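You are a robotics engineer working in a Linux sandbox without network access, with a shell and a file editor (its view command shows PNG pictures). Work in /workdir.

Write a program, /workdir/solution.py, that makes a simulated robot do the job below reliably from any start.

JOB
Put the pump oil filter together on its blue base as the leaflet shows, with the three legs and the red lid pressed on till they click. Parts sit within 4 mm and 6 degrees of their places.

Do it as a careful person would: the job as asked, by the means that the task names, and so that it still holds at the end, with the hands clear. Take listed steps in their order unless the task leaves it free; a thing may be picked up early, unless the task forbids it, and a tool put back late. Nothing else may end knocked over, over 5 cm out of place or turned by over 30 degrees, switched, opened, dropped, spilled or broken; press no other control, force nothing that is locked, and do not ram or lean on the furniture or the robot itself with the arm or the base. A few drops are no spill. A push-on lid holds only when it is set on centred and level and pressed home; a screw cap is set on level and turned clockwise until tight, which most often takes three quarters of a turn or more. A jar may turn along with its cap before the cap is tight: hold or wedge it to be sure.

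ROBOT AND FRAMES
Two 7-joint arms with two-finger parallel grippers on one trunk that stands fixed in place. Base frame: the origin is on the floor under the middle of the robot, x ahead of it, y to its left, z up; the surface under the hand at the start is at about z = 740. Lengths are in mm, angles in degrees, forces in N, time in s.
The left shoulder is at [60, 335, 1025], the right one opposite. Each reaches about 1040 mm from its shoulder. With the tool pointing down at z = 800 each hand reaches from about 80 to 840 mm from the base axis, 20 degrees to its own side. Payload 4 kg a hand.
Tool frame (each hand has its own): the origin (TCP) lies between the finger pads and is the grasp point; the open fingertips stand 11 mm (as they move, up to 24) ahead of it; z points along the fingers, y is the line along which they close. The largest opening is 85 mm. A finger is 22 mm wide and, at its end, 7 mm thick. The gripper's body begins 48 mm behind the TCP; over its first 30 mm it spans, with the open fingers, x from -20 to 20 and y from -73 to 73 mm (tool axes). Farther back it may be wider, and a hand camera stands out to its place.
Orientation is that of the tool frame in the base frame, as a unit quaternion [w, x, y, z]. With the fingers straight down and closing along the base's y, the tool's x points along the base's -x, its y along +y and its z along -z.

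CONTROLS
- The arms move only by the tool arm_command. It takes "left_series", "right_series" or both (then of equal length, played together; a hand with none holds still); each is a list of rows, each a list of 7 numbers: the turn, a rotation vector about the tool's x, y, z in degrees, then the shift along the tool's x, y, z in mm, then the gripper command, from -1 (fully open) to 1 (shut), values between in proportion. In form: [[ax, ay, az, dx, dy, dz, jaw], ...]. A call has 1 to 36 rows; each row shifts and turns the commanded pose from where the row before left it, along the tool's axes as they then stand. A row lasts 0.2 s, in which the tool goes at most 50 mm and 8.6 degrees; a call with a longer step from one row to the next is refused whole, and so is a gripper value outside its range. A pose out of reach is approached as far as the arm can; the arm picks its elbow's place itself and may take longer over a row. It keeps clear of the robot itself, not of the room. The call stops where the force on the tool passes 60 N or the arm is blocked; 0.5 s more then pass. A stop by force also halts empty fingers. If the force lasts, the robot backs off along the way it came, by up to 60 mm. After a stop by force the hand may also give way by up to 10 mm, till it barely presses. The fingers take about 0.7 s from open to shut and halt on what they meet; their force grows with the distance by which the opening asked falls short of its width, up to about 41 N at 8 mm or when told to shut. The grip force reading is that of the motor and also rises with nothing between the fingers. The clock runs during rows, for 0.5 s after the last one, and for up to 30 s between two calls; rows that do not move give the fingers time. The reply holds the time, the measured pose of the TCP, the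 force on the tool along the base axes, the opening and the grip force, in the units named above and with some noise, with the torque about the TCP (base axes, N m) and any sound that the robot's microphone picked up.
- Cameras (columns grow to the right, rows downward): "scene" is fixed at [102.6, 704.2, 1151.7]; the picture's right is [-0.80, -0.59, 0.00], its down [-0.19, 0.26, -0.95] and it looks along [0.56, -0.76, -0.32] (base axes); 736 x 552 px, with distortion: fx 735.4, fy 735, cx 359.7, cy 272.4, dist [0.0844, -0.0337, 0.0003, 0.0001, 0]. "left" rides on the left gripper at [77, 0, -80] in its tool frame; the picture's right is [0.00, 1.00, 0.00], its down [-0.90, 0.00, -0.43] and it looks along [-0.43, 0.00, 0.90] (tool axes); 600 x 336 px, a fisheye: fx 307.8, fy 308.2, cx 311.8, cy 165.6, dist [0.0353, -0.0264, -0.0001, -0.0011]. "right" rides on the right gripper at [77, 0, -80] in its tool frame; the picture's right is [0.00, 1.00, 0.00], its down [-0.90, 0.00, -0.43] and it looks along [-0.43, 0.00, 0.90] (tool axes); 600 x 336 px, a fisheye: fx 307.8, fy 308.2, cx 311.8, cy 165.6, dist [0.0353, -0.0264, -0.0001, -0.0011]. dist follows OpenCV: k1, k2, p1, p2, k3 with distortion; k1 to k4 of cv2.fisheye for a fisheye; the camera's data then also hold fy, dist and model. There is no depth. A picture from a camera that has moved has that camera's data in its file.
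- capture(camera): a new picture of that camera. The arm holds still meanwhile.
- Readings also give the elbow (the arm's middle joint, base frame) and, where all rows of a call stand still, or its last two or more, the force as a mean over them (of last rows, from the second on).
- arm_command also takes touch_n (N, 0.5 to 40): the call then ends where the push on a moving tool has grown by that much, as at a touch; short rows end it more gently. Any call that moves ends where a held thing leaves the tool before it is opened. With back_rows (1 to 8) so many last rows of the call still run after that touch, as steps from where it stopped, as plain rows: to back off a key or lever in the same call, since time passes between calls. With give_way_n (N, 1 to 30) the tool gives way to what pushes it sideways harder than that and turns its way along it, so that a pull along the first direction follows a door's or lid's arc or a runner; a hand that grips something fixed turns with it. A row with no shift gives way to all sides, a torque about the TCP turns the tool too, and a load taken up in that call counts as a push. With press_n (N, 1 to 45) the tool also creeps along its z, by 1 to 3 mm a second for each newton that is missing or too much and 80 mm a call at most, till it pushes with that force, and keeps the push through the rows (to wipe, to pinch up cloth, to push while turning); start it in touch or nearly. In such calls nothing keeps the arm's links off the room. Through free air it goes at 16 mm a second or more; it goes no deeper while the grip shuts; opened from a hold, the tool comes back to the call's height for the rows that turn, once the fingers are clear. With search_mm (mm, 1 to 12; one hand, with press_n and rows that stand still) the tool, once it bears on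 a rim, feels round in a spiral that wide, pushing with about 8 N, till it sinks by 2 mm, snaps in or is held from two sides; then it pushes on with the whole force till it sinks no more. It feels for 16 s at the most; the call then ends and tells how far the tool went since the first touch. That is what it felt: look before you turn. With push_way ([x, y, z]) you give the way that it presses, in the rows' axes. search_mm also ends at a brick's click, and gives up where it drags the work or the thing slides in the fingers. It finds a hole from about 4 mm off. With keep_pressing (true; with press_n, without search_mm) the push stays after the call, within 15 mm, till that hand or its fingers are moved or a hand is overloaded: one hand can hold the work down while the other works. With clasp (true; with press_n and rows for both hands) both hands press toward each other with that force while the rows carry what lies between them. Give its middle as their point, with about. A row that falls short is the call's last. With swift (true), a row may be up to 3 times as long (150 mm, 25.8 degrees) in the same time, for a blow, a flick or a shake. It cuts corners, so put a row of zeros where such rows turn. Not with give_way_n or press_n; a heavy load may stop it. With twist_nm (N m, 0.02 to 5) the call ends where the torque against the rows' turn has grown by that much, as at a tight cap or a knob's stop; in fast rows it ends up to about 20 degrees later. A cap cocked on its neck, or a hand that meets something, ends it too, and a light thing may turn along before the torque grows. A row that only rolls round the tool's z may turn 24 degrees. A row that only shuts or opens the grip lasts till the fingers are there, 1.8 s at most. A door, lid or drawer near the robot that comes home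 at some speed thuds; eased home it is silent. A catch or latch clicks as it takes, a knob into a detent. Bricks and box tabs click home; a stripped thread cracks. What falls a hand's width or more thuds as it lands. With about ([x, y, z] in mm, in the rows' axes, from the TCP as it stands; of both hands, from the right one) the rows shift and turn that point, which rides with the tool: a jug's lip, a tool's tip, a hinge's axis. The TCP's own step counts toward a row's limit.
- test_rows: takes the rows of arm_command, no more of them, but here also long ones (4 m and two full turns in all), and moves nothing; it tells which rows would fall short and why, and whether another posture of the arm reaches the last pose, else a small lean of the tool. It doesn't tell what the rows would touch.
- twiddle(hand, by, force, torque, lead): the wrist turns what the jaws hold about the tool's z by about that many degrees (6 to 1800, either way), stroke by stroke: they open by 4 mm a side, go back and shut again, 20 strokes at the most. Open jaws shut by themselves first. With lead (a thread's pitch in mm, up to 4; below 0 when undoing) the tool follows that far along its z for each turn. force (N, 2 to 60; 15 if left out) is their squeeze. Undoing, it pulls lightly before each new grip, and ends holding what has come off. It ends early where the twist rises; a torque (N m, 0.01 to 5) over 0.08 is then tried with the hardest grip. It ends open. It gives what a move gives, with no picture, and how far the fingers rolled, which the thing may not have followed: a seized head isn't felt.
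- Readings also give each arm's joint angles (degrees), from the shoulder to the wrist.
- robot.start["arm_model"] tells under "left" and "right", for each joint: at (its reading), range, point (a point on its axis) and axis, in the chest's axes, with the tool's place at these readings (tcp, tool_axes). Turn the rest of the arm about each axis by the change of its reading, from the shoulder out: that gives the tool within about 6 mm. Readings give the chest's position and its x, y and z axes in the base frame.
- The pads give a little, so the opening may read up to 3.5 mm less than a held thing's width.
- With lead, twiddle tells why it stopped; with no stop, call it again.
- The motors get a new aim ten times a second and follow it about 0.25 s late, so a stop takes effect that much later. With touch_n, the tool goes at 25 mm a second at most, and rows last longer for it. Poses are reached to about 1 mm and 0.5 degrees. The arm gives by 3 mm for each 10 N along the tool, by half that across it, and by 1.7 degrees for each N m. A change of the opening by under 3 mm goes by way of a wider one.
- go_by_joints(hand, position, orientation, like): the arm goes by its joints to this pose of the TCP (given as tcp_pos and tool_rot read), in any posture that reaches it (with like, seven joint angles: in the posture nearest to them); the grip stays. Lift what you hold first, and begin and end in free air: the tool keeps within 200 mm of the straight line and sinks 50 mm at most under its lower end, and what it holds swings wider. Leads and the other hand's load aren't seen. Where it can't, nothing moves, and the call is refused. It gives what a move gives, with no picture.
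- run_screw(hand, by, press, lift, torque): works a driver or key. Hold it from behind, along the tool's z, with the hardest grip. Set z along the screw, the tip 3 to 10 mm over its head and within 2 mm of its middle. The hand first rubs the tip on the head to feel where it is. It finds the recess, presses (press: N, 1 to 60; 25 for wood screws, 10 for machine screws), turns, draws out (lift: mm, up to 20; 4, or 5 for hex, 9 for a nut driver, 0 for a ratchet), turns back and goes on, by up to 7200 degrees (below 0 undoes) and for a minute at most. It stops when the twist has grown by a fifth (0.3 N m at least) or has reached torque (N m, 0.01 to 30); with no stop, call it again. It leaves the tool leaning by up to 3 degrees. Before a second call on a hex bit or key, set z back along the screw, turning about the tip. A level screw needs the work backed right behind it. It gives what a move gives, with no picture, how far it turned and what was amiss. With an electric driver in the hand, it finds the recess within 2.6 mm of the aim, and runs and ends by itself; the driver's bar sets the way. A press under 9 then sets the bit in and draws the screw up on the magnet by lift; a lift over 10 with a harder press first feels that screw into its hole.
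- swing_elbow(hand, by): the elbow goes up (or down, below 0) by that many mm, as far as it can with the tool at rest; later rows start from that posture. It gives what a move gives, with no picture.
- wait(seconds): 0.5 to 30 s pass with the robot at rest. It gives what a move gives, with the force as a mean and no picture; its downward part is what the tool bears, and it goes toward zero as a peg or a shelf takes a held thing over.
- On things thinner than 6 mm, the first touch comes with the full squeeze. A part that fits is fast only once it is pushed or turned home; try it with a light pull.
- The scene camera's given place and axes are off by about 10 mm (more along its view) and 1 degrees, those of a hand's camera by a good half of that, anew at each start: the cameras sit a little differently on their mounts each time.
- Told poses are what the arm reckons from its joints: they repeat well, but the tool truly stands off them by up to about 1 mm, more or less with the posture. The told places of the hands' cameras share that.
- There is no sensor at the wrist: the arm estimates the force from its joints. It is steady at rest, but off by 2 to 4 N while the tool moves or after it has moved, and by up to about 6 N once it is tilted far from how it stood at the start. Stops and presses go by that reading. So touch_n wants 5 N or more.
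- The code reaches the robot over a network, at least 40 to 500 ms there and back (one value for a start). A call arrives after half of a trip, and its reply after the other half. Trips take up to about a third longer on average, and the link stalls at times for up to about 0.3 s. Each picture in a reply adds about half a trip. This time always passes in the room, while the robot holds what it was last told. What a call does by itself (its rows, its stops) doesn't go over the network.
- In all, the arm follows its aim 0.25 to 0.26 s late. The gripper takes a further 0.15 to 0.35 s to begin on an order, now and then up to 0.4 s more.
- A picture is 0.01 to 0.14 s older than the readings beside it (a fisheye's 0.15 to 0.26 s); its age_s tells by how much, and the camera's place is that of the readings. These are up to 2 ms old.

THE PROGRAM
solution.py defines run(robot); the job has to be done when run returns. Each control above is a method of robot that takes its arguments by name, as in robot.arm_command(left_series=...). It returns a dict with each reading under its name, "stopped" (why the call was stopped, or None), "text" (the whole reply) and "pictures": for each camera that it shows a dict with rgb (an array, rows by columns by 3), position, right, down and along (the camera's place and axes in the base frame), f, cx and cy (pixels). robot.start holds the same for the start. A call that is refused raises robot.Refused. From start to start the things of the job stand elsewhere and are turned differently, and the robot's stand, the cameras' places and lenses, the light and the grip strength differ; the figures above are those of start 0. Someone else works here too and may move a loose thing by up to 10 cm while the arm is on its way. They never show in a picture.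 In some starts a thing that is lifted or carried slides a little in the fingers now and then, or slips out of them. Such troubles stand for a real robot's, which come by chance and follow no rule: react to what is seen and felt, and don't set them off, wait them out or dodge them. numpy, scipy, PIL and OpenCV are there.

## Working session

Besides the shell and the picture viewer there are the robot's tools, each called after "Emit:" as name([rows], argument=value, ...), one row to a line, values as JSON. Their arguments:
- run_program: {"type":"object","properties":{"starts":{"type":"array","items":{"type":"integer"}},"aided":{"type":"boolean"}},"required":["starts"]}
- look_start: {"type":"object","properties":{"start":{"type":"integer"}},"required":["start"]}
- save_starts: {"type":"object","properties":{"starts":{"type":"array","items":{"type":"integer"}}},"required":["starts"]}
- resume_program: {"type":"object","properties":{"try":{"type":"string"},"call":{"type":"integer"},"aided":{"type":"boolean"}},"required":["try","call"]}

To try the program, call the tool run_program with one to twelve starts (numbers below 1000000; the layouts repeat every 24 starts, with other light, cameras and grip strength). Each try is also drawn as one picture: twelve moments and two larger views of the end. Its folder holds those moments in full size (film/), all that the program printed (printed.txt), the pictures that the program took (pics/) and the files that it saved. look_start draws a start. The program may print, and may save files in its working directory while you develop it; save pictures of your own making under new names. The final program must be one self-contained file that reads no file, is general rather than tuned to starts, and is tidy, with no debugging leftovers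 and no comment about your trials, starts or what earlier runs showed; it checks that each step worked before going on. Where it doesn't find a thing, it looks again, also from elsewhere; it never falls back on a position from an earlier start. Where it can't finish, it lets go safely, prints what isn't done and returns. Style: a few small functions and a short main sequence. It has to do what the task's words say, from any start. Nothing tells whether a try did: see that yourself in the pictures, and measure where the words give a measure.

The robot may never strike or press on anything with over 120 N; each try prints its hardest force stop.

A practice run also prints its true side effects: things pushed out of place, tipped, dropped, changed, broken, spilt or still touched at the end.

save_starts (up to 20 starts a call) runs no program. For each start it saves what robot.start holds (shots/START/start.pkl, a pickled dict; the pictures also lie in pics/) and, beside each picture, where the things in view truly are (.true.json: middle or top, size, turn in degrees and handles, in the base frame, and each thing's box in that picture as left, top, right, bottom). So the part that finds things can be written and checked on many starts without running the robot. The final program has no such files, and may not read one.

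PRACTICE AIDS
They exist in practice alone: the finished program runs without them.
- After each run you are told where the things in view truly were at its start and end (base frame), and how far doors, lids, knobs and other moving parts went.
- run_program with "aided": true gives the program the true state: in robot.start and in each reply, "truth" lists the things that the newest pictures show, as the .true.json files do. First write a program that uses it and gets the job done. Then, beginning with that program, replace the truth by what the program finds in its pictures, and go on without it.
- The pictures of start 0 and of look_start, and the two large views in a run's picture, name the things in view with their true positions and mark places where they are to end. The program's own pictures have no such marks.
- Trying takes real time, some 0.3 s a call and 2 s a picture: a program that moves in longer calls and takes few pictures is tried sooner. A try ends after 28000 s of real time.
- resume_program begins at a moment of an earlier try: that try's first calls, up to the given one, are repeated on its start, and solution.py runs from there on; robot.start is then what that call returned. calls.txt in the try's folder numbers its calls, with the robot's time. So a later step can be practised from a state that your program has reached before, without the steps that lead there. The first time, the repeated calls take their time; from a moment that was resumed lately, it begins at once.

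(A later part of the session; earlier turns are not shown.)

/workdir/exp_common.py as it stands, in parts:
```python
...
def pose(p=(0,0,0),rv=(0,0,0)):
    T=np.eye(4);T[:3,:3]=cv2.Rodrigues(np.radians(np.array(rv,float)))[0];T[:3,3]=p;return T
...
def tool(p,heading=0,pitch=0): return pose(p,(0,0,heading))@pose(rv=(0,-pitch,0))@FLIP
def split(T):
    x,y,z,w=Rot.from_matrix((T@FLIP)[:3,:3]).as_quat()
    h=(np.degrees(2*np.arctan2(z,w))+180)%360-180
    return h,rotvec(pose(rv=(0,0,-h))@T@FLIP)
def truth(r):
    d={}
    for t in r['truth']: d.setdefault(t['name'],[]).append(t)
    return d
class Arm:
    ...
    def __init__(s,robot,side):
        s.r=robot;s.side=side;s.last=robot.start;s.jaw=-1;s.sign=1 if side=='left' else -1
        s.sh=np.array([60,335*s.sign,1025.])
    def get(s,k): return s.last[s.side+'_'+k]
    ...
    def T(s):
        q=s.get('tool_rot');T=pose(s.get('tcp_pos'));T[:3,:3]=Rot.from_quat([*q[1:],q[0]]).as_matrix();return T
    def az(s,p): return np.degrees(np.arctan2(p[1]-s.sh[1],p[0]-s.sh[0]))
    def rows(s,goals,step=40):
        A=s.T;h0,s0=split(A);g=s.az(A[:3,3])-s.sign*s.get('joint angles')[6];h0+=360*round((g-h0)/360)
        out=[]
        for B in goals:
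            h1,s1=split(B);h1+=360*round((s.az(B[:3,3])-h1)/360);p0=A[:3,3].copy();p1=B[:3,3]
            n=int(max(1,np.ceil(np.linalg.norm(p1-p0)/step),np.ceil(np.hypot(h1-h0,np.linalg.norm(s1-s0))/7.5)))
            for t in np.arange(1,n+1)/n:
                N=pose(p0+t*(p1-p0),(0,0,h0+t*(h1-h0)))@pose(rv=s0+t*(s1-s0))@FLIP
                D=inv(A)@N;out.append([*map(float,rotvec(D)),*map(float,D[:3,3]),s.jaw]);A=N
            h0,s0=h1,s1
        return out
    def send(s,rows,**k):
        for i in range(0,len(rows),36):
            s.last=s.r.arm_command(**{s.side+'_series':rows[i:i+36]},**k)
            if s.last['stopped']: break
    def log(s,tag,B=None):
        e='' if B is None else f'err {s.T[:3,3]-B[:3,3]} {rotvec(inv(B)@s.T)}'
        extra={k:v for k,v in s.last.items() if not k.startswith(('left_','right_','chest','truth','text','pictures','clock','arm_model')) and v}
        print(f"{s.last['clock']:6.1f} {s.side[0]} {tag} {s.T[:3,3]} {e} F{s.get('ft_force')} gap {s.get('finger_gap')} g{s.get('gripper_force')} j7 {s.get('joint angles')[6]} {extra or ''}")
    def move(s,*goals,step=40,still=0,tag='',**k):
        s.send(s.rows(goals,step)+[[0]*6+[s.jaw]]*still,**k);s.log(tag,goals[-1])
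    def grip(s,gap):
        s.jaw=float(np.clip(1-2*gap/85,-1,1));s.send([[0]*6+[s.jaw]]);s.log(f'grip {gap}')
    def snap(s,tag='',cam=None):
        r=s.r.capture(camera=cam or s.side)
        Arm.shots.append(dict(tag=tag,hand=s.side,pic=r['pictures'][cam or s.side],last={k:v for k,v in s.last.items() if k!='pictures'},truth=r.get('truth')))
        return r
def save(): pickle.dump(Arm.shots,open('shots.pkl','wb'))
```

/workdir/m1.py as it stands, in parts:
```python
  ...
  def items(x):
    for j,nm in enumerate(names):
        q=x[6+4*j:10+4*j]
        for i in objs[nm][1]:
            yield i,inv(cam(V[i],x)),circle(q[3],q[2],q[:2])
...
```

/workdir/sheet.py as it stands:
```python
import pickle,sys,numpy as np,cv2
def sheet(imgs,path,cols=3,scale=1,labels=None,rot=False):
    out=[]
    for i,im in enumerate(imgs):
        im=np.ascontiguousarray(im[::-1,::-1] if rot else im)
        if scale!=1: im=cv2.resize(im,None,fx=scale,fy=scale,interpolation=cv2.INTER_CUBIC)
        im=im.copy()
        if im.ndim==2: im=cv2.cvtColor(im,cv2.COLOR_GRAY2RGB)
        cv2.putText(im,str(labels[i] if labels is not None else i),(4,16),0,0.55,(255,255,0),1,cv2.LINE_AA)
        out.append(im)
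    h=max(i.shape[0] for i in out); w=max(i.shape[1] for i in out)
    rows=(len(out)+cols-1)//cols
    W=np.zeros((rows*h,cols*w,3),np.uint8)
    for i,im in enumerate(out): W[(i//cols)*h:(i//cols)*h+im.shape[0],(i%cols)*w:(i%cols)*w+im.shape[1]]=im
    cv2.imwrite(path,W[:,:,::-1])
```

View /workdir/tmp/a.png

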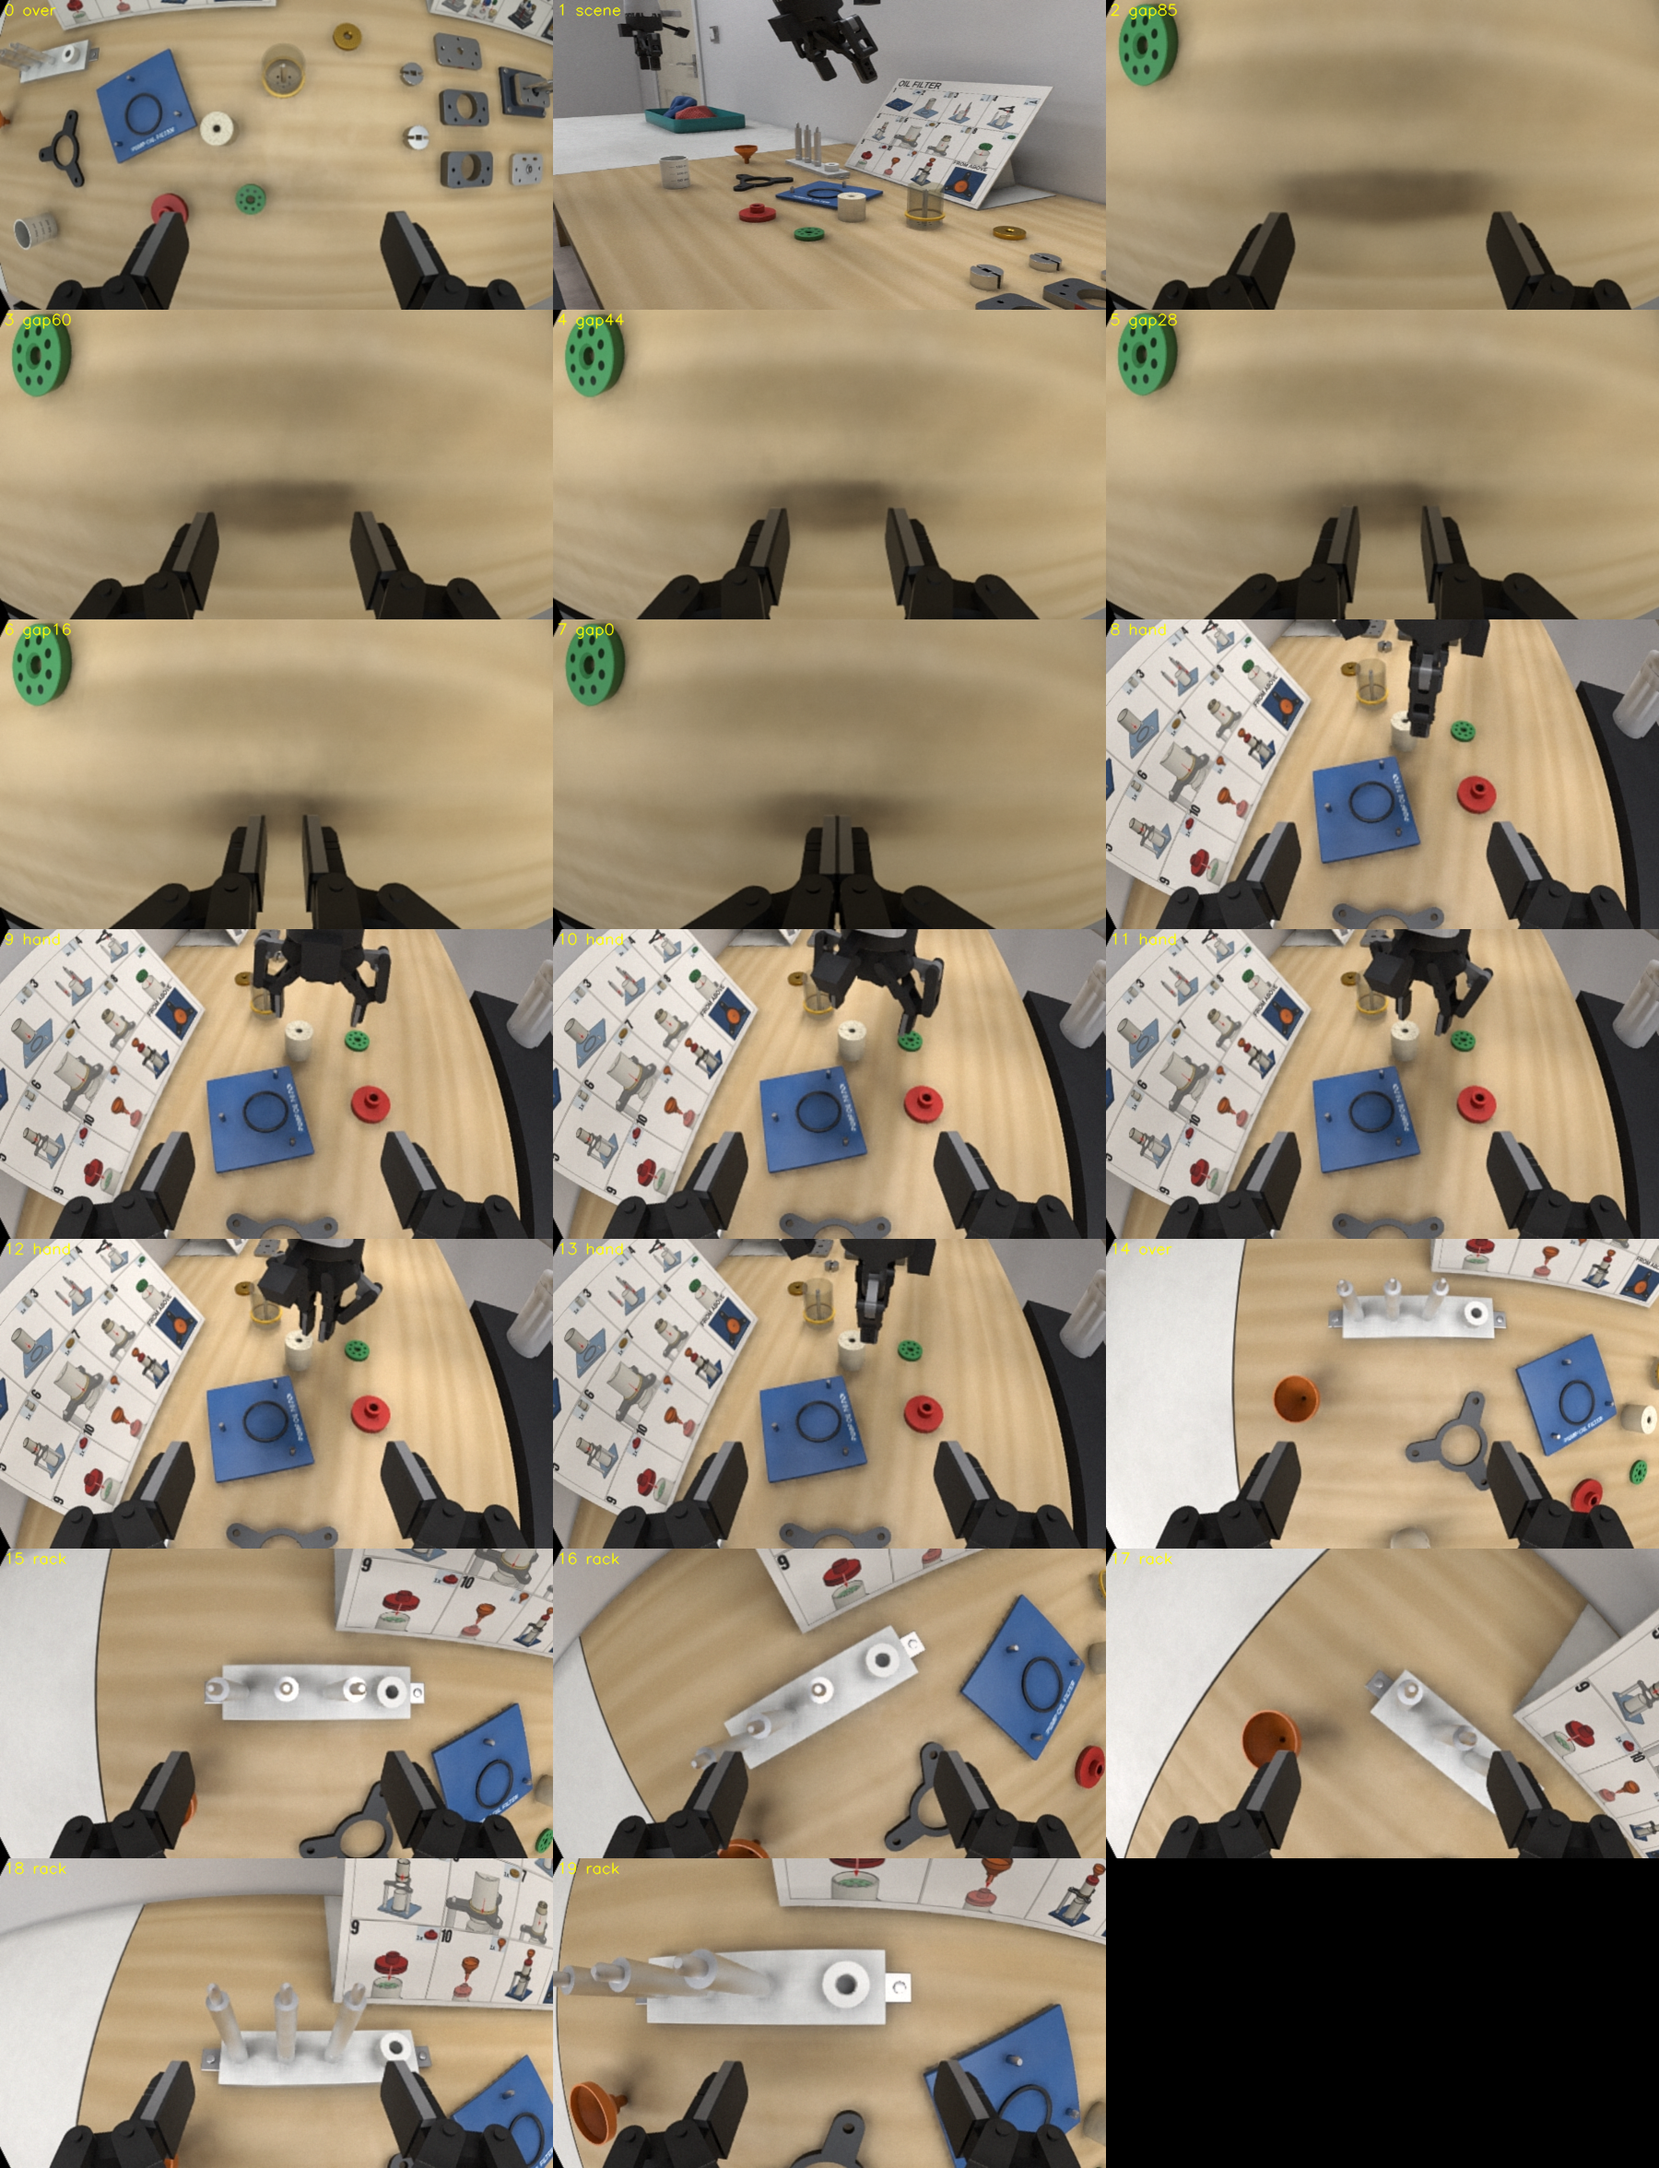

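```bash
cd /workdir; python3 - <<'EOF'
import pickle
S=pickle.load(open('runs/005_start1/shots.pkl','rb'))
for s in S: print(s['tag'],s['last']['right_joint angles'],s['last']['right_elbow'],s['last']['left_joint angles'])
src=open('exp_common.py').read()
src=src.replace("s.sh=np.array([60,335*s.sign,1025.])","s.sh=np.array([60,335*s.sign,1025.]);s.aim=s.T")
src=src.replace("A=s.T;h0,s0","A=s.aim;h0,s0")
src=src.replace("s.send(s.rows(goals,step)+[[0]*6+[s.jaw]]*still,**k);s.log(tag,goals[-1])","s.send(s.rows(goals,step)+[[0]*6+[s.jaw]]*still,**k);s.log(tag,goals[-1])\n        s.aim=s.T if s.last['stopped'] or 'out of reach' in s.last['text'] or 'press_n' in k else goals[-1]")
src=src.replace("and v}","and v and 'allow a turn' not in k}").replace("j7 {s.get('joint angles')[6]}","q {np.round(s.get('joint angles')).astype(int)}")
open('exp_common.py','w').write(src)
EOF
cat exp_common.py > solution.py; cat >> solution.py <<'EOF'
def tipz(gap): return np.interp(gap,[0,16,28,44,60,85],[24,24.5,23.8,22,19,11])
def wrist(a,T): return np.linalg.norm(T[:3,3]-309*T[:3,2]-a.sh)
UP=lambda d: pose((0,0,d))
def run(robot):
    L,R=Arm(robot,'left'),Arm(robot,'right')
    W={}
    def note(r):
        for k,v in truth(r).items(): W[k]=v
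    def show(*names):
        for n in names: print('   TRUTH',n,[(t['centre'],t['yaw'],t['tilt']) for t in W.get(n,[])])
    def look(a,tag): note(a.snap(tag))
    def park(a): a.move(UP(max(0,1020-a.aim[2,3]))@a.aim,tool((430,420*a.sign,1050),0,0))
    L.move(tool((450,450,1050),0,0)); R.move(tool((450,-420,1050),0,0))
    for a in (L,R):
        for x,y,pt in ((470,220,10),(620,200,25)):
            a.move(tool((x,y*a.sign,1040),0,pt),still=2);look(a,'over')
        park(a)
    def base():
        b=W['filter base'][0];return pose((*b['centre'][:2],740),(0,0,b['yaw']))@pose((0,-14.5,0))
    def plan(p,q,hands):
        for pt in (0,10,15,20,25,30,35):
            c=[(max(wrist(a,tool(x,a.az(x),pt)) for x in (p,q+[0,0,40])),i) for i,a in enumerate(hands)]
            if min(c)[0]<700: break
        return hands[min(c)[1]],pt
    def carry(name,a,G1,G2,width,push,hover=30,idx=None,drop=False):
        print('==',name,a.side)
        a.jaw=1-2*min(85,width+22)/85
        hi=lambda T,z=1000: UP(max(0,z-T[2,3]))@T
        c0=np.array(W[name][idx or 0]['centre'])
        a.move(hi(G1),UP(70)@G1,still=2,tag='pre');look(a,name+' pre');show(name)
        if idx is None:
            d=np.array(W[name][0]['centre'])-c0
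            if np.abs(d).max()>2:
                print('MOVED',d);G1=pose(d)@G1;a.move(UP(70)@G1,still=2,tag='pre');look(a,name+' pre');show(name)
        a.move(G1,step=15,still=2,tag='at');look(a,name+' at')
        a.grip(0)
        a.move(UP(35)@G1,step=12,still=2,tag='lift');look(a,name+' lift');show(name)
        z=max(G2[2,3]+hover+10,G1[2,3]+150)
        a.move(hi(G1,z),hi(G2,z),UP(hover)@G2,still=2,tag='hover');look(a,name+' hover');show(name,'filter base')
        if a.get('finger_gap')<width-6: print('LOST',name);a.snap('lost','scene');a.grip(85);park(a);return
        a.move(UP(-3 if not drop else 0)@G2,step=3,touch_n=8,tag='down');look(a,name+' down');show(name)
        if push:
            a.send([[0]*6+[a.jaw]]*8,press_n=push,push_way=list(a.aim[:3,:3].T@[0,0,-1]));a.log('press');a.aim=a.T;look(a,name+' pressed');show(name)
        a.grip(min(85,width+16));look(a,name+' free')
        a.move(UP(70)@a.aim,step=20,still=2,tag='up');look(a,name+' after');show(name,'filter base')
    def round_part(name,width,gz,goal,push=0,idx=None,hands=(L,R),drop=False,hover=30,flat=False):
        t=W[name][idx or 0];p=np.array([*t['centre'][:2],t['foot_top_z'][0]+gz]);q=(base()@[*goal[:2],goal[2]+gz,1])[:3]
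        a,pt=plan(p,q,hands)
        back=pose((0,0,0))
        if flat: back=pose((0,0,-(tipz(width)+11*np.tan(np.radians(pt))+1.5-gz)))
        carry(name,a,tool(p,a.az(p),pt)@back,tool(q,a.az(q),pt)@back,width,push,idx=idx,drop=drop,hover=hover);park(a)
    PINS=[(62*np.cos(np.radians(x)),62*np.sin(np.radians(x))) for x in (90,-25,205)]
    round_part('catch beaker',55,68,(0,0,9))
    legs=sorted(W['stand leg'],key=lambda t:t['centre'][1])
    for pin,leg in zip(PINS,legs):
        W['stand leg']=[leg];round_part('stand leg',16,98,(*pin,9),push=35,idx=0,hands=(L,),hover=35)
    t=W['cup bracket'][0];B1=pose((*t['centre'][:2],740),(0,0,t['yaw']))@pose((0,-17.9,0));B2=base()@UP(115)
    opts=[]
    for ang in (90,-25,205):
        for flip in (180,):
            G=pose(rv=(0,0,ang))@tool((50,0,25.3),flip,0)
            for a in (L,R):
                opts.append((max(wrist(a,B1@G),wrist(a,UP(30)@B2@G),690)+max(abs((split(X@G)[0]-a.az(X[:3,3])+180)%360-180) for X in (B1,B2))*.3,len(opts),a,G))
    _,_,a,G=min(opts);carry('cup bracket',a,B1@G,B2@G,27,0);park(a)
    round_part('filter cup',52,76,(0,0,124-22),hover=40)
    top=124-22+86
    round_part('brass strainer',44,6,(0,0,top-0),flat=True,drop=True,hover=15)
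    round_part('paper cartridge',44,58,(0,0,top-32),drop=True,hover=45)
    round_part('spreader disc',44,6,(0,0,top-0),flat=True,drop=True,hover=15)
    round_part('filter lid',60,8,(0,0,top-9),flat=True,push=35,hover=25)
    round_part('oil funnel',56,56,(0,0,top-9+28-15),hover=35)
    note(robot.capture(camera='scene'));show(*W)
    save()
EOF
```

```text
over [2.5, 6.7, -12.6, 104.4, 11.3, 45.3, -21.0] [108.0, -333.1, 1443.0] [-15.5, 14.1, 2.4, 89.6, -0.7, 76.6, 18.0]
scene [2.5, 6.7, -12.6, 104.4, 11.3, 45.3, -21.0] [108.0, -333.1, 1443.0] [-15.5, 14.1, 2.4, 89.6, -0.7, 76.6, 18.0]
gap85 [-5.8, 31.6, -7.4, 125.7, 10.1, 23.3, -10.0] [278.1, -356.9, 1383.9] [-15.5, 14.1, 2.4, 89.6, -0.7, 76.6, 18.0]
gap60 [-5.4, 31.7, -7.0, 125.9, 9.9, 22.8, -10.0] [278.8, -356.0, 1383.1] [-15.5, 14.1, 2.4, 89.6, -0.7, 76.6, 18.0]
gap44 [-5.8, 31.9, -7.4, 125.5, 9.6, 23.3, -9.5] [280.0, -357.8, 1383.0] [-15.5, 14.1, 2.4, 89.6, -0.7, 76.6, 18.0]
gap28 [-5.2, 31.7, -6.8, 126.1, 9.7, 22.5, -9.8] [278.9, -355.0, 1382.9] [-15.5, 14.1, 2.4, 89.6, -0.7, 76.6, 18.0]
gap16 [-5.8, 31.8, -7.3, 125.5, 9.3, 23.3, -9.2] [279.0, -358.0, 1383.0] [-15.5, 14.1, 2.4, 89.6, -0.7, 76.6, 18.0]
gap0 [-5.6, 31.8, -7.1, 125.6, 9.2, 23.1, -9.0] [280.1, -357.0, 1383.0] [-15.5, 14.1, 2.4, 89.6, -0.7, 76.6, 18.0]
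hand [-9.1, 67.5, -83.3, 78.0, -113.3, -88.4, 112.6] [439.9, -402.0, 1190.8] [-27.3, 37.9, -31.3, 100.5, -55.5, 52.5, 121.1]
hand [-7.4, 60.4, -71.1, 77.3, -123.6, -80.4, 28.1] [419.1, -386.9, 1237.9] [-27.3, 37.9, -31.3, 100.5, -55.5, 52.5, 121.1]
hand [-4.1, 88.5, -117.3, 77.8, -85.3, -117.1, 175.3] [478.0, -375.1, 1042.0] [-27.3, 37.9, -31.3, 100.5, -55.5, 52.5, 121.1]
hand [-4.1, 88.5, -117.3, 77.8, -85.3, -117.1, 175.3] [477.9, -374.9, 1040.9] [-27.3, 37.9, -31.3, 100.5, -55.5, 52.5, 121.1]
hand [-4.1, 88.5, -117.3, 77.8, -85.3, -117.1, 175.3] [477.9, -374.9, 1040.9] [-27.3, 37.9, -31.3, 100.5, -55.5, 52.5, 121.1]
hand [-8.8, 73.3, -92.3, 77.3, -106.2, -95.9, 110.3] [455.0, -403.1, 1151.9] [-27.3, 37.9, -31.3, 100.5, -55.5, 52.5, 121.1]
over [-43.1, 51.6, -106.0, 91.3, -129.5, -101.5, 121.8] [289.0, -562.9, 1291.1] [42.9, 22.1, 41.4, 98.5, -17.5, 40.2, 4.5]
rack [-43.1, 51.6, -106.0, 91.3, -129.5, -101.5, 121.8] [289.0, -562.9, 1291.1] [30.2, 37.0, 32.7, 87.2, -27.0, 37.7, 10.8]
rack [-43.1, 51.6, -106.0, 91.3, -129.5, -101.5, 121.8] [289.0, -562.9, 1291.1] [15.4, 36.8, 13.8, 84.5, -28.8, 39.6, 43.3]
rack [-43.1, 51.6, -106.0, 91.4, -129.5, -101.5, 121.8] [289.0, -562.9, 1291.1] [48.5, 50.2, 58.8, 82.3, -26.3, 46.0, -34.8]
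rack [-43.1, 51.6, -106.0, 91.3, -129.5, -101.5, 121.8] [289.0, -562.9, 1291.1] [30.6, 36.2, 21.4, 123.7, -6.3, -31.2, -12.2]
rack [-43.1, 51.6, -106.0, 91.4, -129.5, -101.5, 121.8] [289.0, -562.9, 1291.1] [33.4, 43.7, 20.0, 87.7, -10.7, 27.2, -13.2]
```

Emit:
run_program(starts=[1], aided=true)

```text
start 1: the program ran to its end; ended at 345 s after 197 calls; force stops 0; side effects: none; picture: runs/006_start1/film.png
truly, at the start (base frame, mm): filter base middle [629.0, -27.0, 753.0], turned -68.0 degrees; catch beaker middle [415.0, 213.0, 779.0], turned 2.0 degrees; cup bracket middle [559.0, 163.0, 744.0], turned 8.0 degrees; filter cup middle [661.0, -250.0, 783.0], turned 178.0 degrees; brass strainer middle [733.0, -348.0, 745.0], turned -47.0 degrees; paper cartridge middle [587.0, -162.0, 766.0], turned 3.0 degrees; spreader disc middle [487.0, -201.0, 745.0], turned -75.0 degrees; oil funnel middle [625.0, 349.0, 768.0], turned -149.0 degrees; stand leg middle [731.0, 280.0, 813.0], turned 90.0 degrees; stand leg middle [731.0, 235.0, 813.0], turned 90.0 degrees; stand leg middle [731.0, 190.0, 813.0], turned 90.0 degrees; filter lid middle [463.0, -73.0, 754.0], turned 95.0 degrees
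truly, at the end (base frame, mm): filter base middle [629.0, -26.0, 753.0], turned -68.0 degrees; catch beaker middle [616.0, -31.0, 790.0], turned -26.0 degrees; cup bracket middle [632.0, -24.0, 858.0], turned -63.0 degrees; filter cup middle [613.0, -44.0, 874.0], turned -164.0 degrees; brass strainer middle [616.0, -27.0, 845.0], turned -10.0 degrees; paper cartridge middle [653.0, 145.0, 766.0], turned 48.0 degrees; spreader disc middle [621.0, -21.0, 895.0], turned -41.0 degrees; oil funnel middle [774.0, -148.0, 757.0], turned 177.0 degrees; stand leg middle [570.0, 10.0, 812.0], turned 61.0 degrees; stand leg middle [541.0, -87.0, 754.0], turned 111.0 degrees; stand leg middle [673.0, -9.0, 812.0], turned 73.0 degrees; filter lid middle [622.0, -14.0, 904.0], turned 92.0 degrees; tall rotor middle [576.0, -450.0, 752.0], turned -90.0 degrees; tall stator middle [526.0, -550.0, 752.0], turned -90.0 degrees; short stator middle [626.0, -550.0, 748.0], turned -90.0 degrees; short rotor middle [676.0, -450.0, 748.0], turned -90.0 degrees
1.1] [ 0.2  -0.59  0.29] F[1.4, 1.4, 2.2] gap 78.9 g0.0 q [ 0 38  4 88 -3 45  4] 
   TRUTH oil funnel [([625.0, 349.0, 768.0], -149.0, 0)]
 322.0 l at [624.1 350.1 796.5] err [-0.9  1.1  0.5] [ 0.2  -0.59  0.29] F[-0.1, 1.9, 1.6] gap 78.9 g0.1 q [ 0 44  3 91 -4 35  4] 
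 324.7 l grip 0 [624.3 350.2 797. ]  F[-0.2, 2.1, 1.4] gap 56.1 g42.4 q [ 0 44  3 91 -4 35  4] 
 326.5 l lift [624.9 350.  831.5] err [-0.1  1.   0.5] [ 0.2  -0.59  0.29] F[-1.2, 1.3, 0.8] gap 56.1 g42.0 q [ 0 41  4 90 -4 40  4] 
   TRUTH oil funnel [([626.0, 350.0, 802.0], -149.0, 1)]
 331.6 l hover [ 615.8  -31.9 1021.9] err [ 0.24 -0.47 -1.1 ] [-0.34 -0.68  0.27] F[-0.1, 0.9, 1.3] gap 56.1 g42.7 q [31 45 -5 44  4 82 -1] 
   TRUTH oil funnel [([616.0, -32.0, 993.0], 176.0, 0)]
   TRUTH filter base [([629.0, -26.0, 753.0], -68.0, 0)]
 335.5 l down [615.4 -32.4 984.8] err [-0.16 -0.97 -0.2 ] [-0.34 -0.68  0.27] F[-2.5, -0.1, 2.7] gap 56.1 g42.8 q [31 46 -5 50  4 75 -1] 
   TRUTH oil funnel [([616.0, -33.0, 956.0], 176.0, 0)]
 337.4 l grip 72 [615.2 -31.6 982.9]  F[-0.9, 0.0, 1.6] gap 72.9 g0.0 q [31 46 -5 50  4 75 -1] 
 339.9 l up [ 616.3  -32.1 1053.5] err [ 0.74 -0.67 -1.5 ] [ 0.15 -0.6   0.42] F[-0.7, -0.2, 1.7] gap 72.9 g0.1 q [32 46 -5 37  4 88 -1] {'heard': 'thud'}
   TRUTH oil funnel [([774.0, -148.0, 757.0], 177.0, 62)]
   TRUTH filter base [([629.0, -26.0, 753.0], -68.0, 0)]
 344.0 l  [ 432.   420.5 1053.6] err [2.  0.5 3.6] [ 0.23 -0.46  0.11] F[-1.5, -0.5, 1.8] gap 72.9 g0.0 q [-6 11  9 93 -1 77 16] 
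   TRUTH filter base [([629.0, -26.0, 753.0], -68.0, 0)]
   TRUTH catch beaker [([616.0, -31.0, 790.0], -26.0, 0)]
   TRUTH cup bracket [([632.0, -24.0, 858.0], -63.0, 32)]
   TRUTH filter cup [([613.0, -44.0, 874.0], -164.0, 32)]
   TRUTH brass strainer [([616.0, -27.0, 845.0], -10.0, 32)]
   TRUTH paper cartridge [([653.0, 145.0, 766.0], 48.0, 0)]
   TRUTH spreader disc [([621.0, -21.0, 895.0], -41.0, 58)]
   TRUTH oil funnel [([774.0, -148.0, 757.0], 177.0, 62)]
   TRUTH stand leg [([570.0, 10.0, 812.0], 61.0, 0), ([541.0, -87.0, 754.0], 111.0, 98), ([673.0, -9.0, 812.0], 73.0, 0)]
   TRUTH filter lid [([622.0, -14.0, 904.0], 92.0, 55)]
   TRUTH tall rotor [([576.0, -450.0, 752.0], -90.0, 0)]
   TRUTH tall stator [([526.0, -550.0, 752.0], -90.0, 0)]
   TRUTH short stator [([626.0, -550.0, 748.0], -90.0, 0)]
   TRUTH short rotor [([676.0, -450.0, 748.0], -90.0, 0)]
   TRUTH filter leaflet [([887.0, -31.0, 873.0], -92.0, 0)]
   TRUTH middle plate [([726.0, -550.0, 745.0], -90.0, 0)]
```

```bash
cd /workdir; sed -E "s/err \[[^]]*\] \[[^]]*\]//; s/q \[[^]]*\]//" runs/006_start1/printed.txt | grep -v "filter base" | cut -c1-260 | head -135; python3 -c "
from sheet import *
S=pickle.load(open('runs/006_start1/shots.pkl','rb'))
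S=[(i,s) for i,s in enumerate(S) if s['tag'].split()[-1] in ('lift','hover','down','after')]
sheet([cv2.resize(s['pic']['rgb'],(600,336)) for i,s in S[:24]],'tmp/a.png',cols=4,labels=[f\"{i} {s['tag']}\" for i,s in S])
"
```

```text
   5.7 l  [ 448.9  449.9 1049. ]  F[-0.8, 2.8, 1.0] gap 85.2 g0.0  
  12.1 r  [ 450.3 -420.1 1049.5]  F[-0.6, -1.1, -1.5] gap 85.2 g0.1  
  14.6 l  [ 469.5  219.9 1039.5]  F[-0.4, 3.1, 2.6] gap 85.2 g0.1  
  17.0 l  [ 619.5  199.6 1039.8]  F[-0.1, 3.2, 1.5] gap 85.2 g0.1  
  20.3 l  [ 429.1  420.3 1049.1]  F[-0.3, 1.0, 0.4] gap 85.2 g0.1  
  23.5 r  [ 470.5 -220.7 1039.8]  F[-1.2, -0.5, -0.9] gap 85.2 g0.1  
  26.0 r  [ 620.7 -199.8 1040.1]  F[-0.2, -0.9, -2.0] gap 85.2 g0.1  
  29.0 r  [ 429.8 -420.5 1049.6]  F[-1.7, -1.1, -0.2] gap 85.2 g0.3  
== catch beaker right
  34.3 r pre [415.1 212.7 877.7]  F[0.4, -1.0, 0.7] gap 77.1 g0.1  
   TRUTH catch beaker [([415.0, 213.0, 779.0], 2.0, 0)]
  37.1 r at [415.3 212.4 807.9]  F[-2.3, 1.2, -1.4] gap 77.1 g0.1  
  39.6 r grip 0 [415.3 212.6 808.3]  F[-1.5, 0.8, -0.7] gap 54.0 g42.9  
  41.4 r lift [415.  212.4 843. ]  F[-1.6, -0.8, -1.3] gap 54.0 g42.9  
   TRUTH catch beaker [([415.0, 212.0, 814.0], 2.0, 0)]
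  45.9 r hover [615.5 -32.1 846.4]  F[-1.0, -0.3, -1.3] gap 54.0 g42.8  
   TRUTH catch beaker [([616.0, -32.0, 818.0], -27.0, 0)]
  49.4 r down [616.1 -32.6 819.1]  F[-1.0, -1.3, 6.3] gap 54.0 g42.9  
   TRUTH catch beaker [([616.0, -32.0, 790.0], -27.0, 0)]
  51.7 r grip 71 [615.9 -32.6 819.1]  F[-0.2, -1.4, -1.0] gap 70.8 g0.1  
  54.2 r up [615.7 -32.8 884.2]  F[0.1, -0.9, -1.1] gap 70.8 g0.1  
   TRUTH catch beaker [([616.0, -32.0, 790.0], -27.0, 0)]
  58.5 r  [ 429.6 -420.  1049.7]  F[0.4, -1.9, 1.4] gap 70.8 g0.2  
== stand leg left
  62.1 l pre [731.3 190.2 919.1]  F[0.4, 0.9, 0.7] gap 38.1 g0.2  
   TRUTH stand leg [([731.0, 280.0, 813.0], 90.0, 0), ([731.0, 235.0, 813.0], 90.0, 0), ([731.0, 190.0, 813.0], 90.0, 0)]
  64.8 l at [731.9 189.3 854.4]  F[0.0, 1.3, 8.0] gap 38.1 g0.4  
  66.9 l grip 0 [731.6 190.1 851.9]  F[-1.1, 1.2, 5.1] gap 15.9 g42.7  
  68.8 l lift [730.8 189.7 884.4]  F[-0.3, 0.3, 1.5] gap 15.9 g42.7  
   TRUTH stand leg [([731.0, 280.0, 813.0], 90.0, 0), ([731.0, 235.0, 813.0], 90.0, 0), ([730.0, 190.0, 846.0], 90.0, 0)]
  72.9 l hover [673.6  -9.3 882.3]  F[-0.7, 3.2, 1.3] gap 15.9 g43.2  
   TRUTH stand leg [([731.0, 280.0, 813.0], 90.0, 0), ([731.0, 235.0, 813.0], 90.0, 0), ([673.0, -9.0, 843.0], 73.0, 0)]
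  76.9 l down [673.2  -8.7 851.1]  F[-2.8, 4.1, 0.6] gap 15.9 g42.4  {'stopped': "stopped in row 13 (left hand): the force on the tool changed by as much as was asked; the commanded pose now lies on the row's line, as far along as the tool got", 'heard': 'snap
   TRUTH stand leg [([731.0, 280.0, 813.0], 90.0, 0), ([731.0, 235.0, 813.0], 90.0, 0), ([673.0, -9.0, 812.0], 73.0, 0)]
  79.8 l press [673.2  -8.7 851.1]  F[-16.7, 14.4, 34.4] gap 15.9 g42.8  
   TRUTH stand leg [([731.0, 280.0, 813.0], 90.0, 0), ([731.0, 235.0, 813.0], 90.0, 0), ([673.0, -9.0, 812.0], 73.0, 0)]
  82.5 l grip 32 [673.1  -8.6 851.1]  F[0.2, 3.5, 0.4] gap 31.5 g0.1  
  84.9 l up [674.5  -9.8 893.2]  F[-1.9, 0.7, 0.5] gap 31.5 g0.1  
   TRUTH stand leg [([731.0, 280.0, 813.0], 90.0, 0), ([731.0, 235.0, 813.0], 90.0, 0), ([673.0, -9.0, 812.0], 73.0, 0)]
  89.5 l  [ 434.5  421.1 1023.9]  F[0.5, 3.5, -0.6] gap 31.5 g0.0  
== stand leg left
  92.9 l pre [734.1 233.1 892. ]  F[0.4, 0.7, -0.2] gap 38.4 g0.1  
   TRUTH stand leg [([731.0, 280.0, 813.0], 90.0, 0), ([731.0, 235.0, 813.0], 90.0, 0), ([673.0, -9.0, 812.0], 73.0, 0)]
  95.6 l at [741.3 233.  852.1]  F[-2.2, 0.5, 33.9] gap 39.6 g4.6  
  97.7 l grip 0 [742.2 232.4 854.1]  F[-0.9, 1.4, 35.5] gap 15.6 g42.7  
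  99.5 l lift [736.4 233.8 855.7]  F[3.8, 3.4, -1.2] gap 15.3 g42.5  
   TRUTH stand leg [([731.0, 280.0, 813.0], 88.0, 0), ([728.0, 235.0, 815.0], 89.0, 3), ([673.0, -9.0, 812.0], 73.0, 0)]
 104.2 l hover [613.1 -97.9 866.9]  F[-3.2, 3.7, 16.7] gap 15.3 g43.0  
   TRUTH stand leg [([731.0, 280.0, 813.0], 88.0, 0), ([606.0, -92.0, 828.0], 60.0, 3), ([673.0, -9.0, 812.0], 73.0, 0)]
 106.4 l down [614.2 -99.3 866.9]  F[-0.9, 2.7, 2.3] gap 15.3 g42.1  {'stopped': "stopped in row 5 (left hand): the force on the tool changed by as much as was asked; the commanded pose now lies on the row's line, as far along as the tool got", 'stopped in row
   TRUTH stand leg [([731.0, 280.0, 813.0], 88.0, 0), ([606.0, -93.0, 828.0], 60.0, 1), ([673.0, -9.0, 812.0], 73.0, 0)]
 109.3 l press [ 619.7 -103.8  863. ]  F[-1.9, 1.6, 31.1] gap 15.6 g43.0  
   TRUTH stand leg [([731.0, 280.0, 813.0], 88.0, 0), ([609.0, -96.0, 828.0], 60.0, 3), ([673.0, -9.0, 812.0], 73.0, 0)]
 111.7 l grip 32 [ 619.7 -104.   861.8]  F[-0.9, 2.0, 2.0] gap 32.1 g0.0  
 114.2 l up [616.5 -99.8 905.4]  F[-2.1, 1.3, 1.1] gap 32.1 g0.1  
   TRUTH stand leg [([731.0, 280.0, 813.0], 88.0, 0), ([547.0, -105.0, 754.0], 104.0, 98), ([673.0, -9.0, 812.0], 73.0, 0)]
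 119.0 l  [ 428.6  422.2 1034. ]  F[-0.7, 0.7, 2.0] gap 32.1 g0.0  
== stand leg left
 122.7 l pre [727.  283.7 894.7]  F[-0.6, 0.8, -0.2] gap 38.1 g0.0  
   TRUTH stand leg [([731.0, 280.0, 813.0], 88.0, 0), ([547.0, -105.0, 754.0], 104.0, 98), ([673.0, -9.0, 812.0], 73.0, 0)]
 125.5 l at [725.3 284.8 826.2]  F[-0.9, 1.6, 3.3] gap 38.1 g0.0  
 127.6 l grip 0 [725.1 280.7 826.3]  F[-1.9, -1.6, 3.0] gap 15.9 g42.4  
 129.5 l lift [726.3 284.2 859.8]  F[-1.7, 1.7, 0.3] gap 15.9 g42.9  
   TRUTH stand leg [([732.0, 284.0, 847.0], 89.0, 1), ([547.0, -105.0, 754.0], 104.0, 98), ([673.0, -9.0, 812.0], 73.0, 0)]
 134.0 l hover [565.4  14.9 855.9]  F[-0.7, 0.2, -0.4] gap 15.9 g42.9  
   TRUTH stand leg [([570.0, 12.0, 843.0], 61.0, 0), ([547.0, -105.0, 754.0], 104.0, 98), ([673.0, -9.0, 812.0], 73.0, 0)]
 138.0 l down [565.1  13.3 825.4]  F[1.6, -0.9, 2.5] gap 15.9 g43.0  {'stopped': "stopped in row 13 (left hand): the force on the tool changed by as much as was asked; the commanded pose now lies on the row's line, as far along as the tool got", 'heard': 'snap
   TRUTH stand leg [([570.0, 10.0, 812.0], 61.0, 0), ([547.0, -105.0, 754.0], 104.0, 98), ([673.0, -9.0, 812.0], 73.0, 0)]
 140.9 l press [565.1  13.2 825.1]  F[-11.7, 6.8, 34.8] gap 15.9 g42.6  
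   TRUTH stand leg [([570.0, 10.0, 812.0], 61.0, 0), ([547.0, -105.0, 754.0], 104.0, 98), ([673.0, -9.0, 812.0], 73.0, 0)]
 143.6 l grip 32 [565.2  13.4 825.1]  F[-0.4, 2.8, 2.2] gap 32.4 g0.1  
 146.1 l up [565.2  14.7 874.6]  F[-0.1, 2.2, 1.6] gap 32.4 g0.0  
   TRUTH stand leg [([570.0, 10.0, 812.0], 61.0, 0), ([547.0, -105.0, 754.0], 104.0, 98), ([673.0, -9.0, 812.0], 73.0, 0)]
 150.5 l  [ 430.4  419.4 1034.3]  F[-0.4, -0.2, 3.5] gap 32.4 g0.2  
== cup bracket left
 154.4 l pre [518.9 119.1 816.4]  F[-0.4, 1.9, 2.0] gap 49.5 g0.0  
   TRUTH cup bracket [([559.0, 163.0, 744.0], 8.0, 0)]
 157.2 l at [519.3 117.9 760.3]  F[-4.9, 1.2, 28.0] gap 51.6 g7.9  
 160.3 l grip 0 [521.6 115.7 764. ]  F[-4.8, 0.5, 31.7] gap 27.9 g42.2  
 162.1 l lift [518.7 119.7 782.1]  F[-1.3, 1.4, 1.3] gap 27.9 g41.1  
   TRUTH cup bracket [([557.0, 165.0, 763.0], 10.0, 1)]
 166.8 l hover [581.    2.7 895.7]  F[-2.8, 2.9, 7.9] gap 27.9 g41.3  
   TRUTH cup bracket [([635.0, -23.0, 877.0], -66.0, 1)]
 168.8 l down [580.9   2.3 896. ]  F[-0.3, 0.9, 2.2] gap 27.9 g41.5  {'stopped': "stopped in row 3 (left hand): the force on the tool changed by as much as was asked; the commanded pose now lies on the row's line, as far along as the tool got", 'stopped in row
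   TRUTH cup bracket [([635.0, -24.0, 877.0], -66.0, 1)]
 170.7 l grip 43 [579.7   2.4 895.1]  F[-1.3, 2.1, 0.8] gap 42.9 g0.1  
 173.1 l up [580.6   2.  965.3]  F[-0.3, 2.0, 1.2] gap 42.9 g0.1  
   TRUTH cup bracket [([632.0, -24.0, 858.0], -63.0, 32)]
 178.0 l  [ 433.4  419.6 1052.7]  F[1.6, 1.3, 1.5] gap 42.9 g0.0  
== filter cup right
 181.4 r pre [ 662.6 -250.   887. ]  F[1.6, 0.3, -1.9] gap 74.1 g0.0  
   TRUTH filter cup [([661.0, -250.0, 783.0], 178.0, 0)]
 184.1 r at [ 662.1 -249.6  817.1]  F[0.5, -0.9, -1.8] gap 74.1 g0.1  
 186.6 r grip 0 [ 662.2 -249.6  817.4]  F[1.1, -0.5, -1.5] gap 53.1 g42.7  
 188.7 r lift [ 662.5 -249.9  852. ]  F[-0.7, -3.2, -0.8] gap 53.1 g42.4  
   TRUTH filter cup [([661.0, -250.0, 818.0], 178.0, 0)]
 192.4 r hover [615.9 -32.4 959.2]  F[-0.5, -1.8, -2.5] gap 53.1 g41.8  
   TRUTH filter cup [([615.0, -33.0, 925.0], -161.0, 0)]
 196.4 r down [616.4 -33.9 929. ]  F[-2.0, -5.1, 1.0] gap 53.1 g42.4  {'stopped': "stopped in row 13 (right hand): the force on the tool changed by as much as was asked; the commanded pose now lies on the row's line, as far along as the tool got", 'stopped in 
   TRUTH filter cup [([615.0, -35.0, 895.0], -161.0, 0)]
 198.3 r grip 68 [616.1 -32.5 928.9]  F[1.2, 0.4, -2.3] gap 68.1 g0.0  
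 200.8 r up [615.8 -33.2 998.8]  F[-1.8, -1.1, -1.5] gap 68.1 g0.1  
   TRUTH filter cup [([613.0, -38.0, 890.0], -162.0, 8)]
 205.3 r  [ 430.1 -419.  1046.9]  F[0.7, -0.3, -2.6] gap 68.1 g0.1  
== brass strainer right
 209.5 r pre [ 733.  -345.5  831.8]  F[0.7, -0.8, 0.0] gap 66.3 g0.1  
   TRUTH brass strainer [([733.0, -348.0, 745.0], -47.0, 0)]
 212.2 r at [ 733.1 -345.5  761.3]  F[-0.5, -0.3, -0.8] gap 66.3 g0.1  
 214.8 r grip 0 [ 732.8 -345.6  762.5]  F[-0.6, -0.5, 1.6] gap 42.9 g43.0  
 216.6 r lift [ 732.8 -345.5  797. ]  F[-0.7, 0.6, -1.6] gap 42.9 g42.1  
   TRUTH brass strainer [([732.0, -345.0, 779.0], -47.0, 0)]
 221.3 r hover [616.4 -30.5 966.2]  F[-1.0, -0.4, -1.3] gap 42.9 g42.7  
   TRUTH brass strainer [([616.0, -31.0, 949.0], -17.0, 0)]
 223.8 r down [616.9 -30.9 958.3]  F[0.0, 0.4, 1.0] gap 42.9 g42.2  {'stopped': "stopped in row 5 (right hand): the force on the tool changed by as much as was asked; the commanded pose now lies on the row's line, as far along as the tool got", 'stopped in row
   TRUTH brass strainer [([616.0, -31.0, 941.0], -17.0, 0)]
 225.9 r grip 60 [616.6 -30.7 958.3]  F[0.7, 1.3, -0.2] gap 60.0 g0.0  
 228.4 r up [ 616.2  -30.9 1027.9]  F[0.2, 0.3, -1.1] gap 60.0 g0.0  
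   TRUTH brass strainer [([616.0, -27.0, 845.0], -9.0, 32)]
 232.1 r  [ 430.9 -420.6 1050.1]  F[0.2, -0.4, -1.2] gap 60.0 g0.0  
== paper cartridge right
 235.8 r pre [ 586.5 -161.7  867.9]  F[-0.3, -1.3, -0.4] gap 66.0 g0.0  
   TRUTH paper cartridge [([587.0, -162.0, 766.0], 3.0, 0)]
 238.4 r at [ 586.9 -161.7  798.2]  F[0.1, -1.7, -0.8] gap 66.0 g0.0  
 241.2 r grip 0 [ 587.1 -161.6  798.6]  F[-1.4, -0.2, 0.3] gap 42.9 g42.5  
 243.0 r lift [ 586.9 -161.6  833.4]  F[0.5, -1.0, -0.4] gap 42.9 g42.6  
   TRUTH paper cartridge [([587.0, -162.0, 801.0], 3.0, 0)]
 247.5 r hover [614.9 -33.  999.7]  F[-1.0, 0.5, -2.5] gap 42.9 g42.3  
   TRUTH paper cartridge [([615.0, -33.0, 967.0], 13.0, 1)]
 250.6 r down [614.3 -33.2 982.7]  F[-1.7, -1.3, 1.6] gap 42.9 g42.9  {'stopped': "stopped in row 9 (right hand): the force on the tool changed by as much as was asked; the commanded pose now lies on the row's line, as far along as the tool got", 'stopped in r
   TRUTH paper cartridge [([614.0, -33.0, 950.0], 13.0, 1)]
 252.5 r grip 60 [614.3 -33.1 982.7]  F[-1.4, -1.1, -1.3] gap 60.0 g0.0  
 255.0 r up [ 613.7  -33.1 1051.9]  F[0.7, 1.0, -0.8] gap 60.0 g0.0  {'heard': 'thud'}
   TRUTH paper cartridge [([653.0, 145.0, 766.0], 48.0, 0)]
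 259.5 r  [ 432.2 -419.6 1047.7]  F[-1.4, 1.8, -0.3] gap 60.0 g0.1  
== spreader disc right
```

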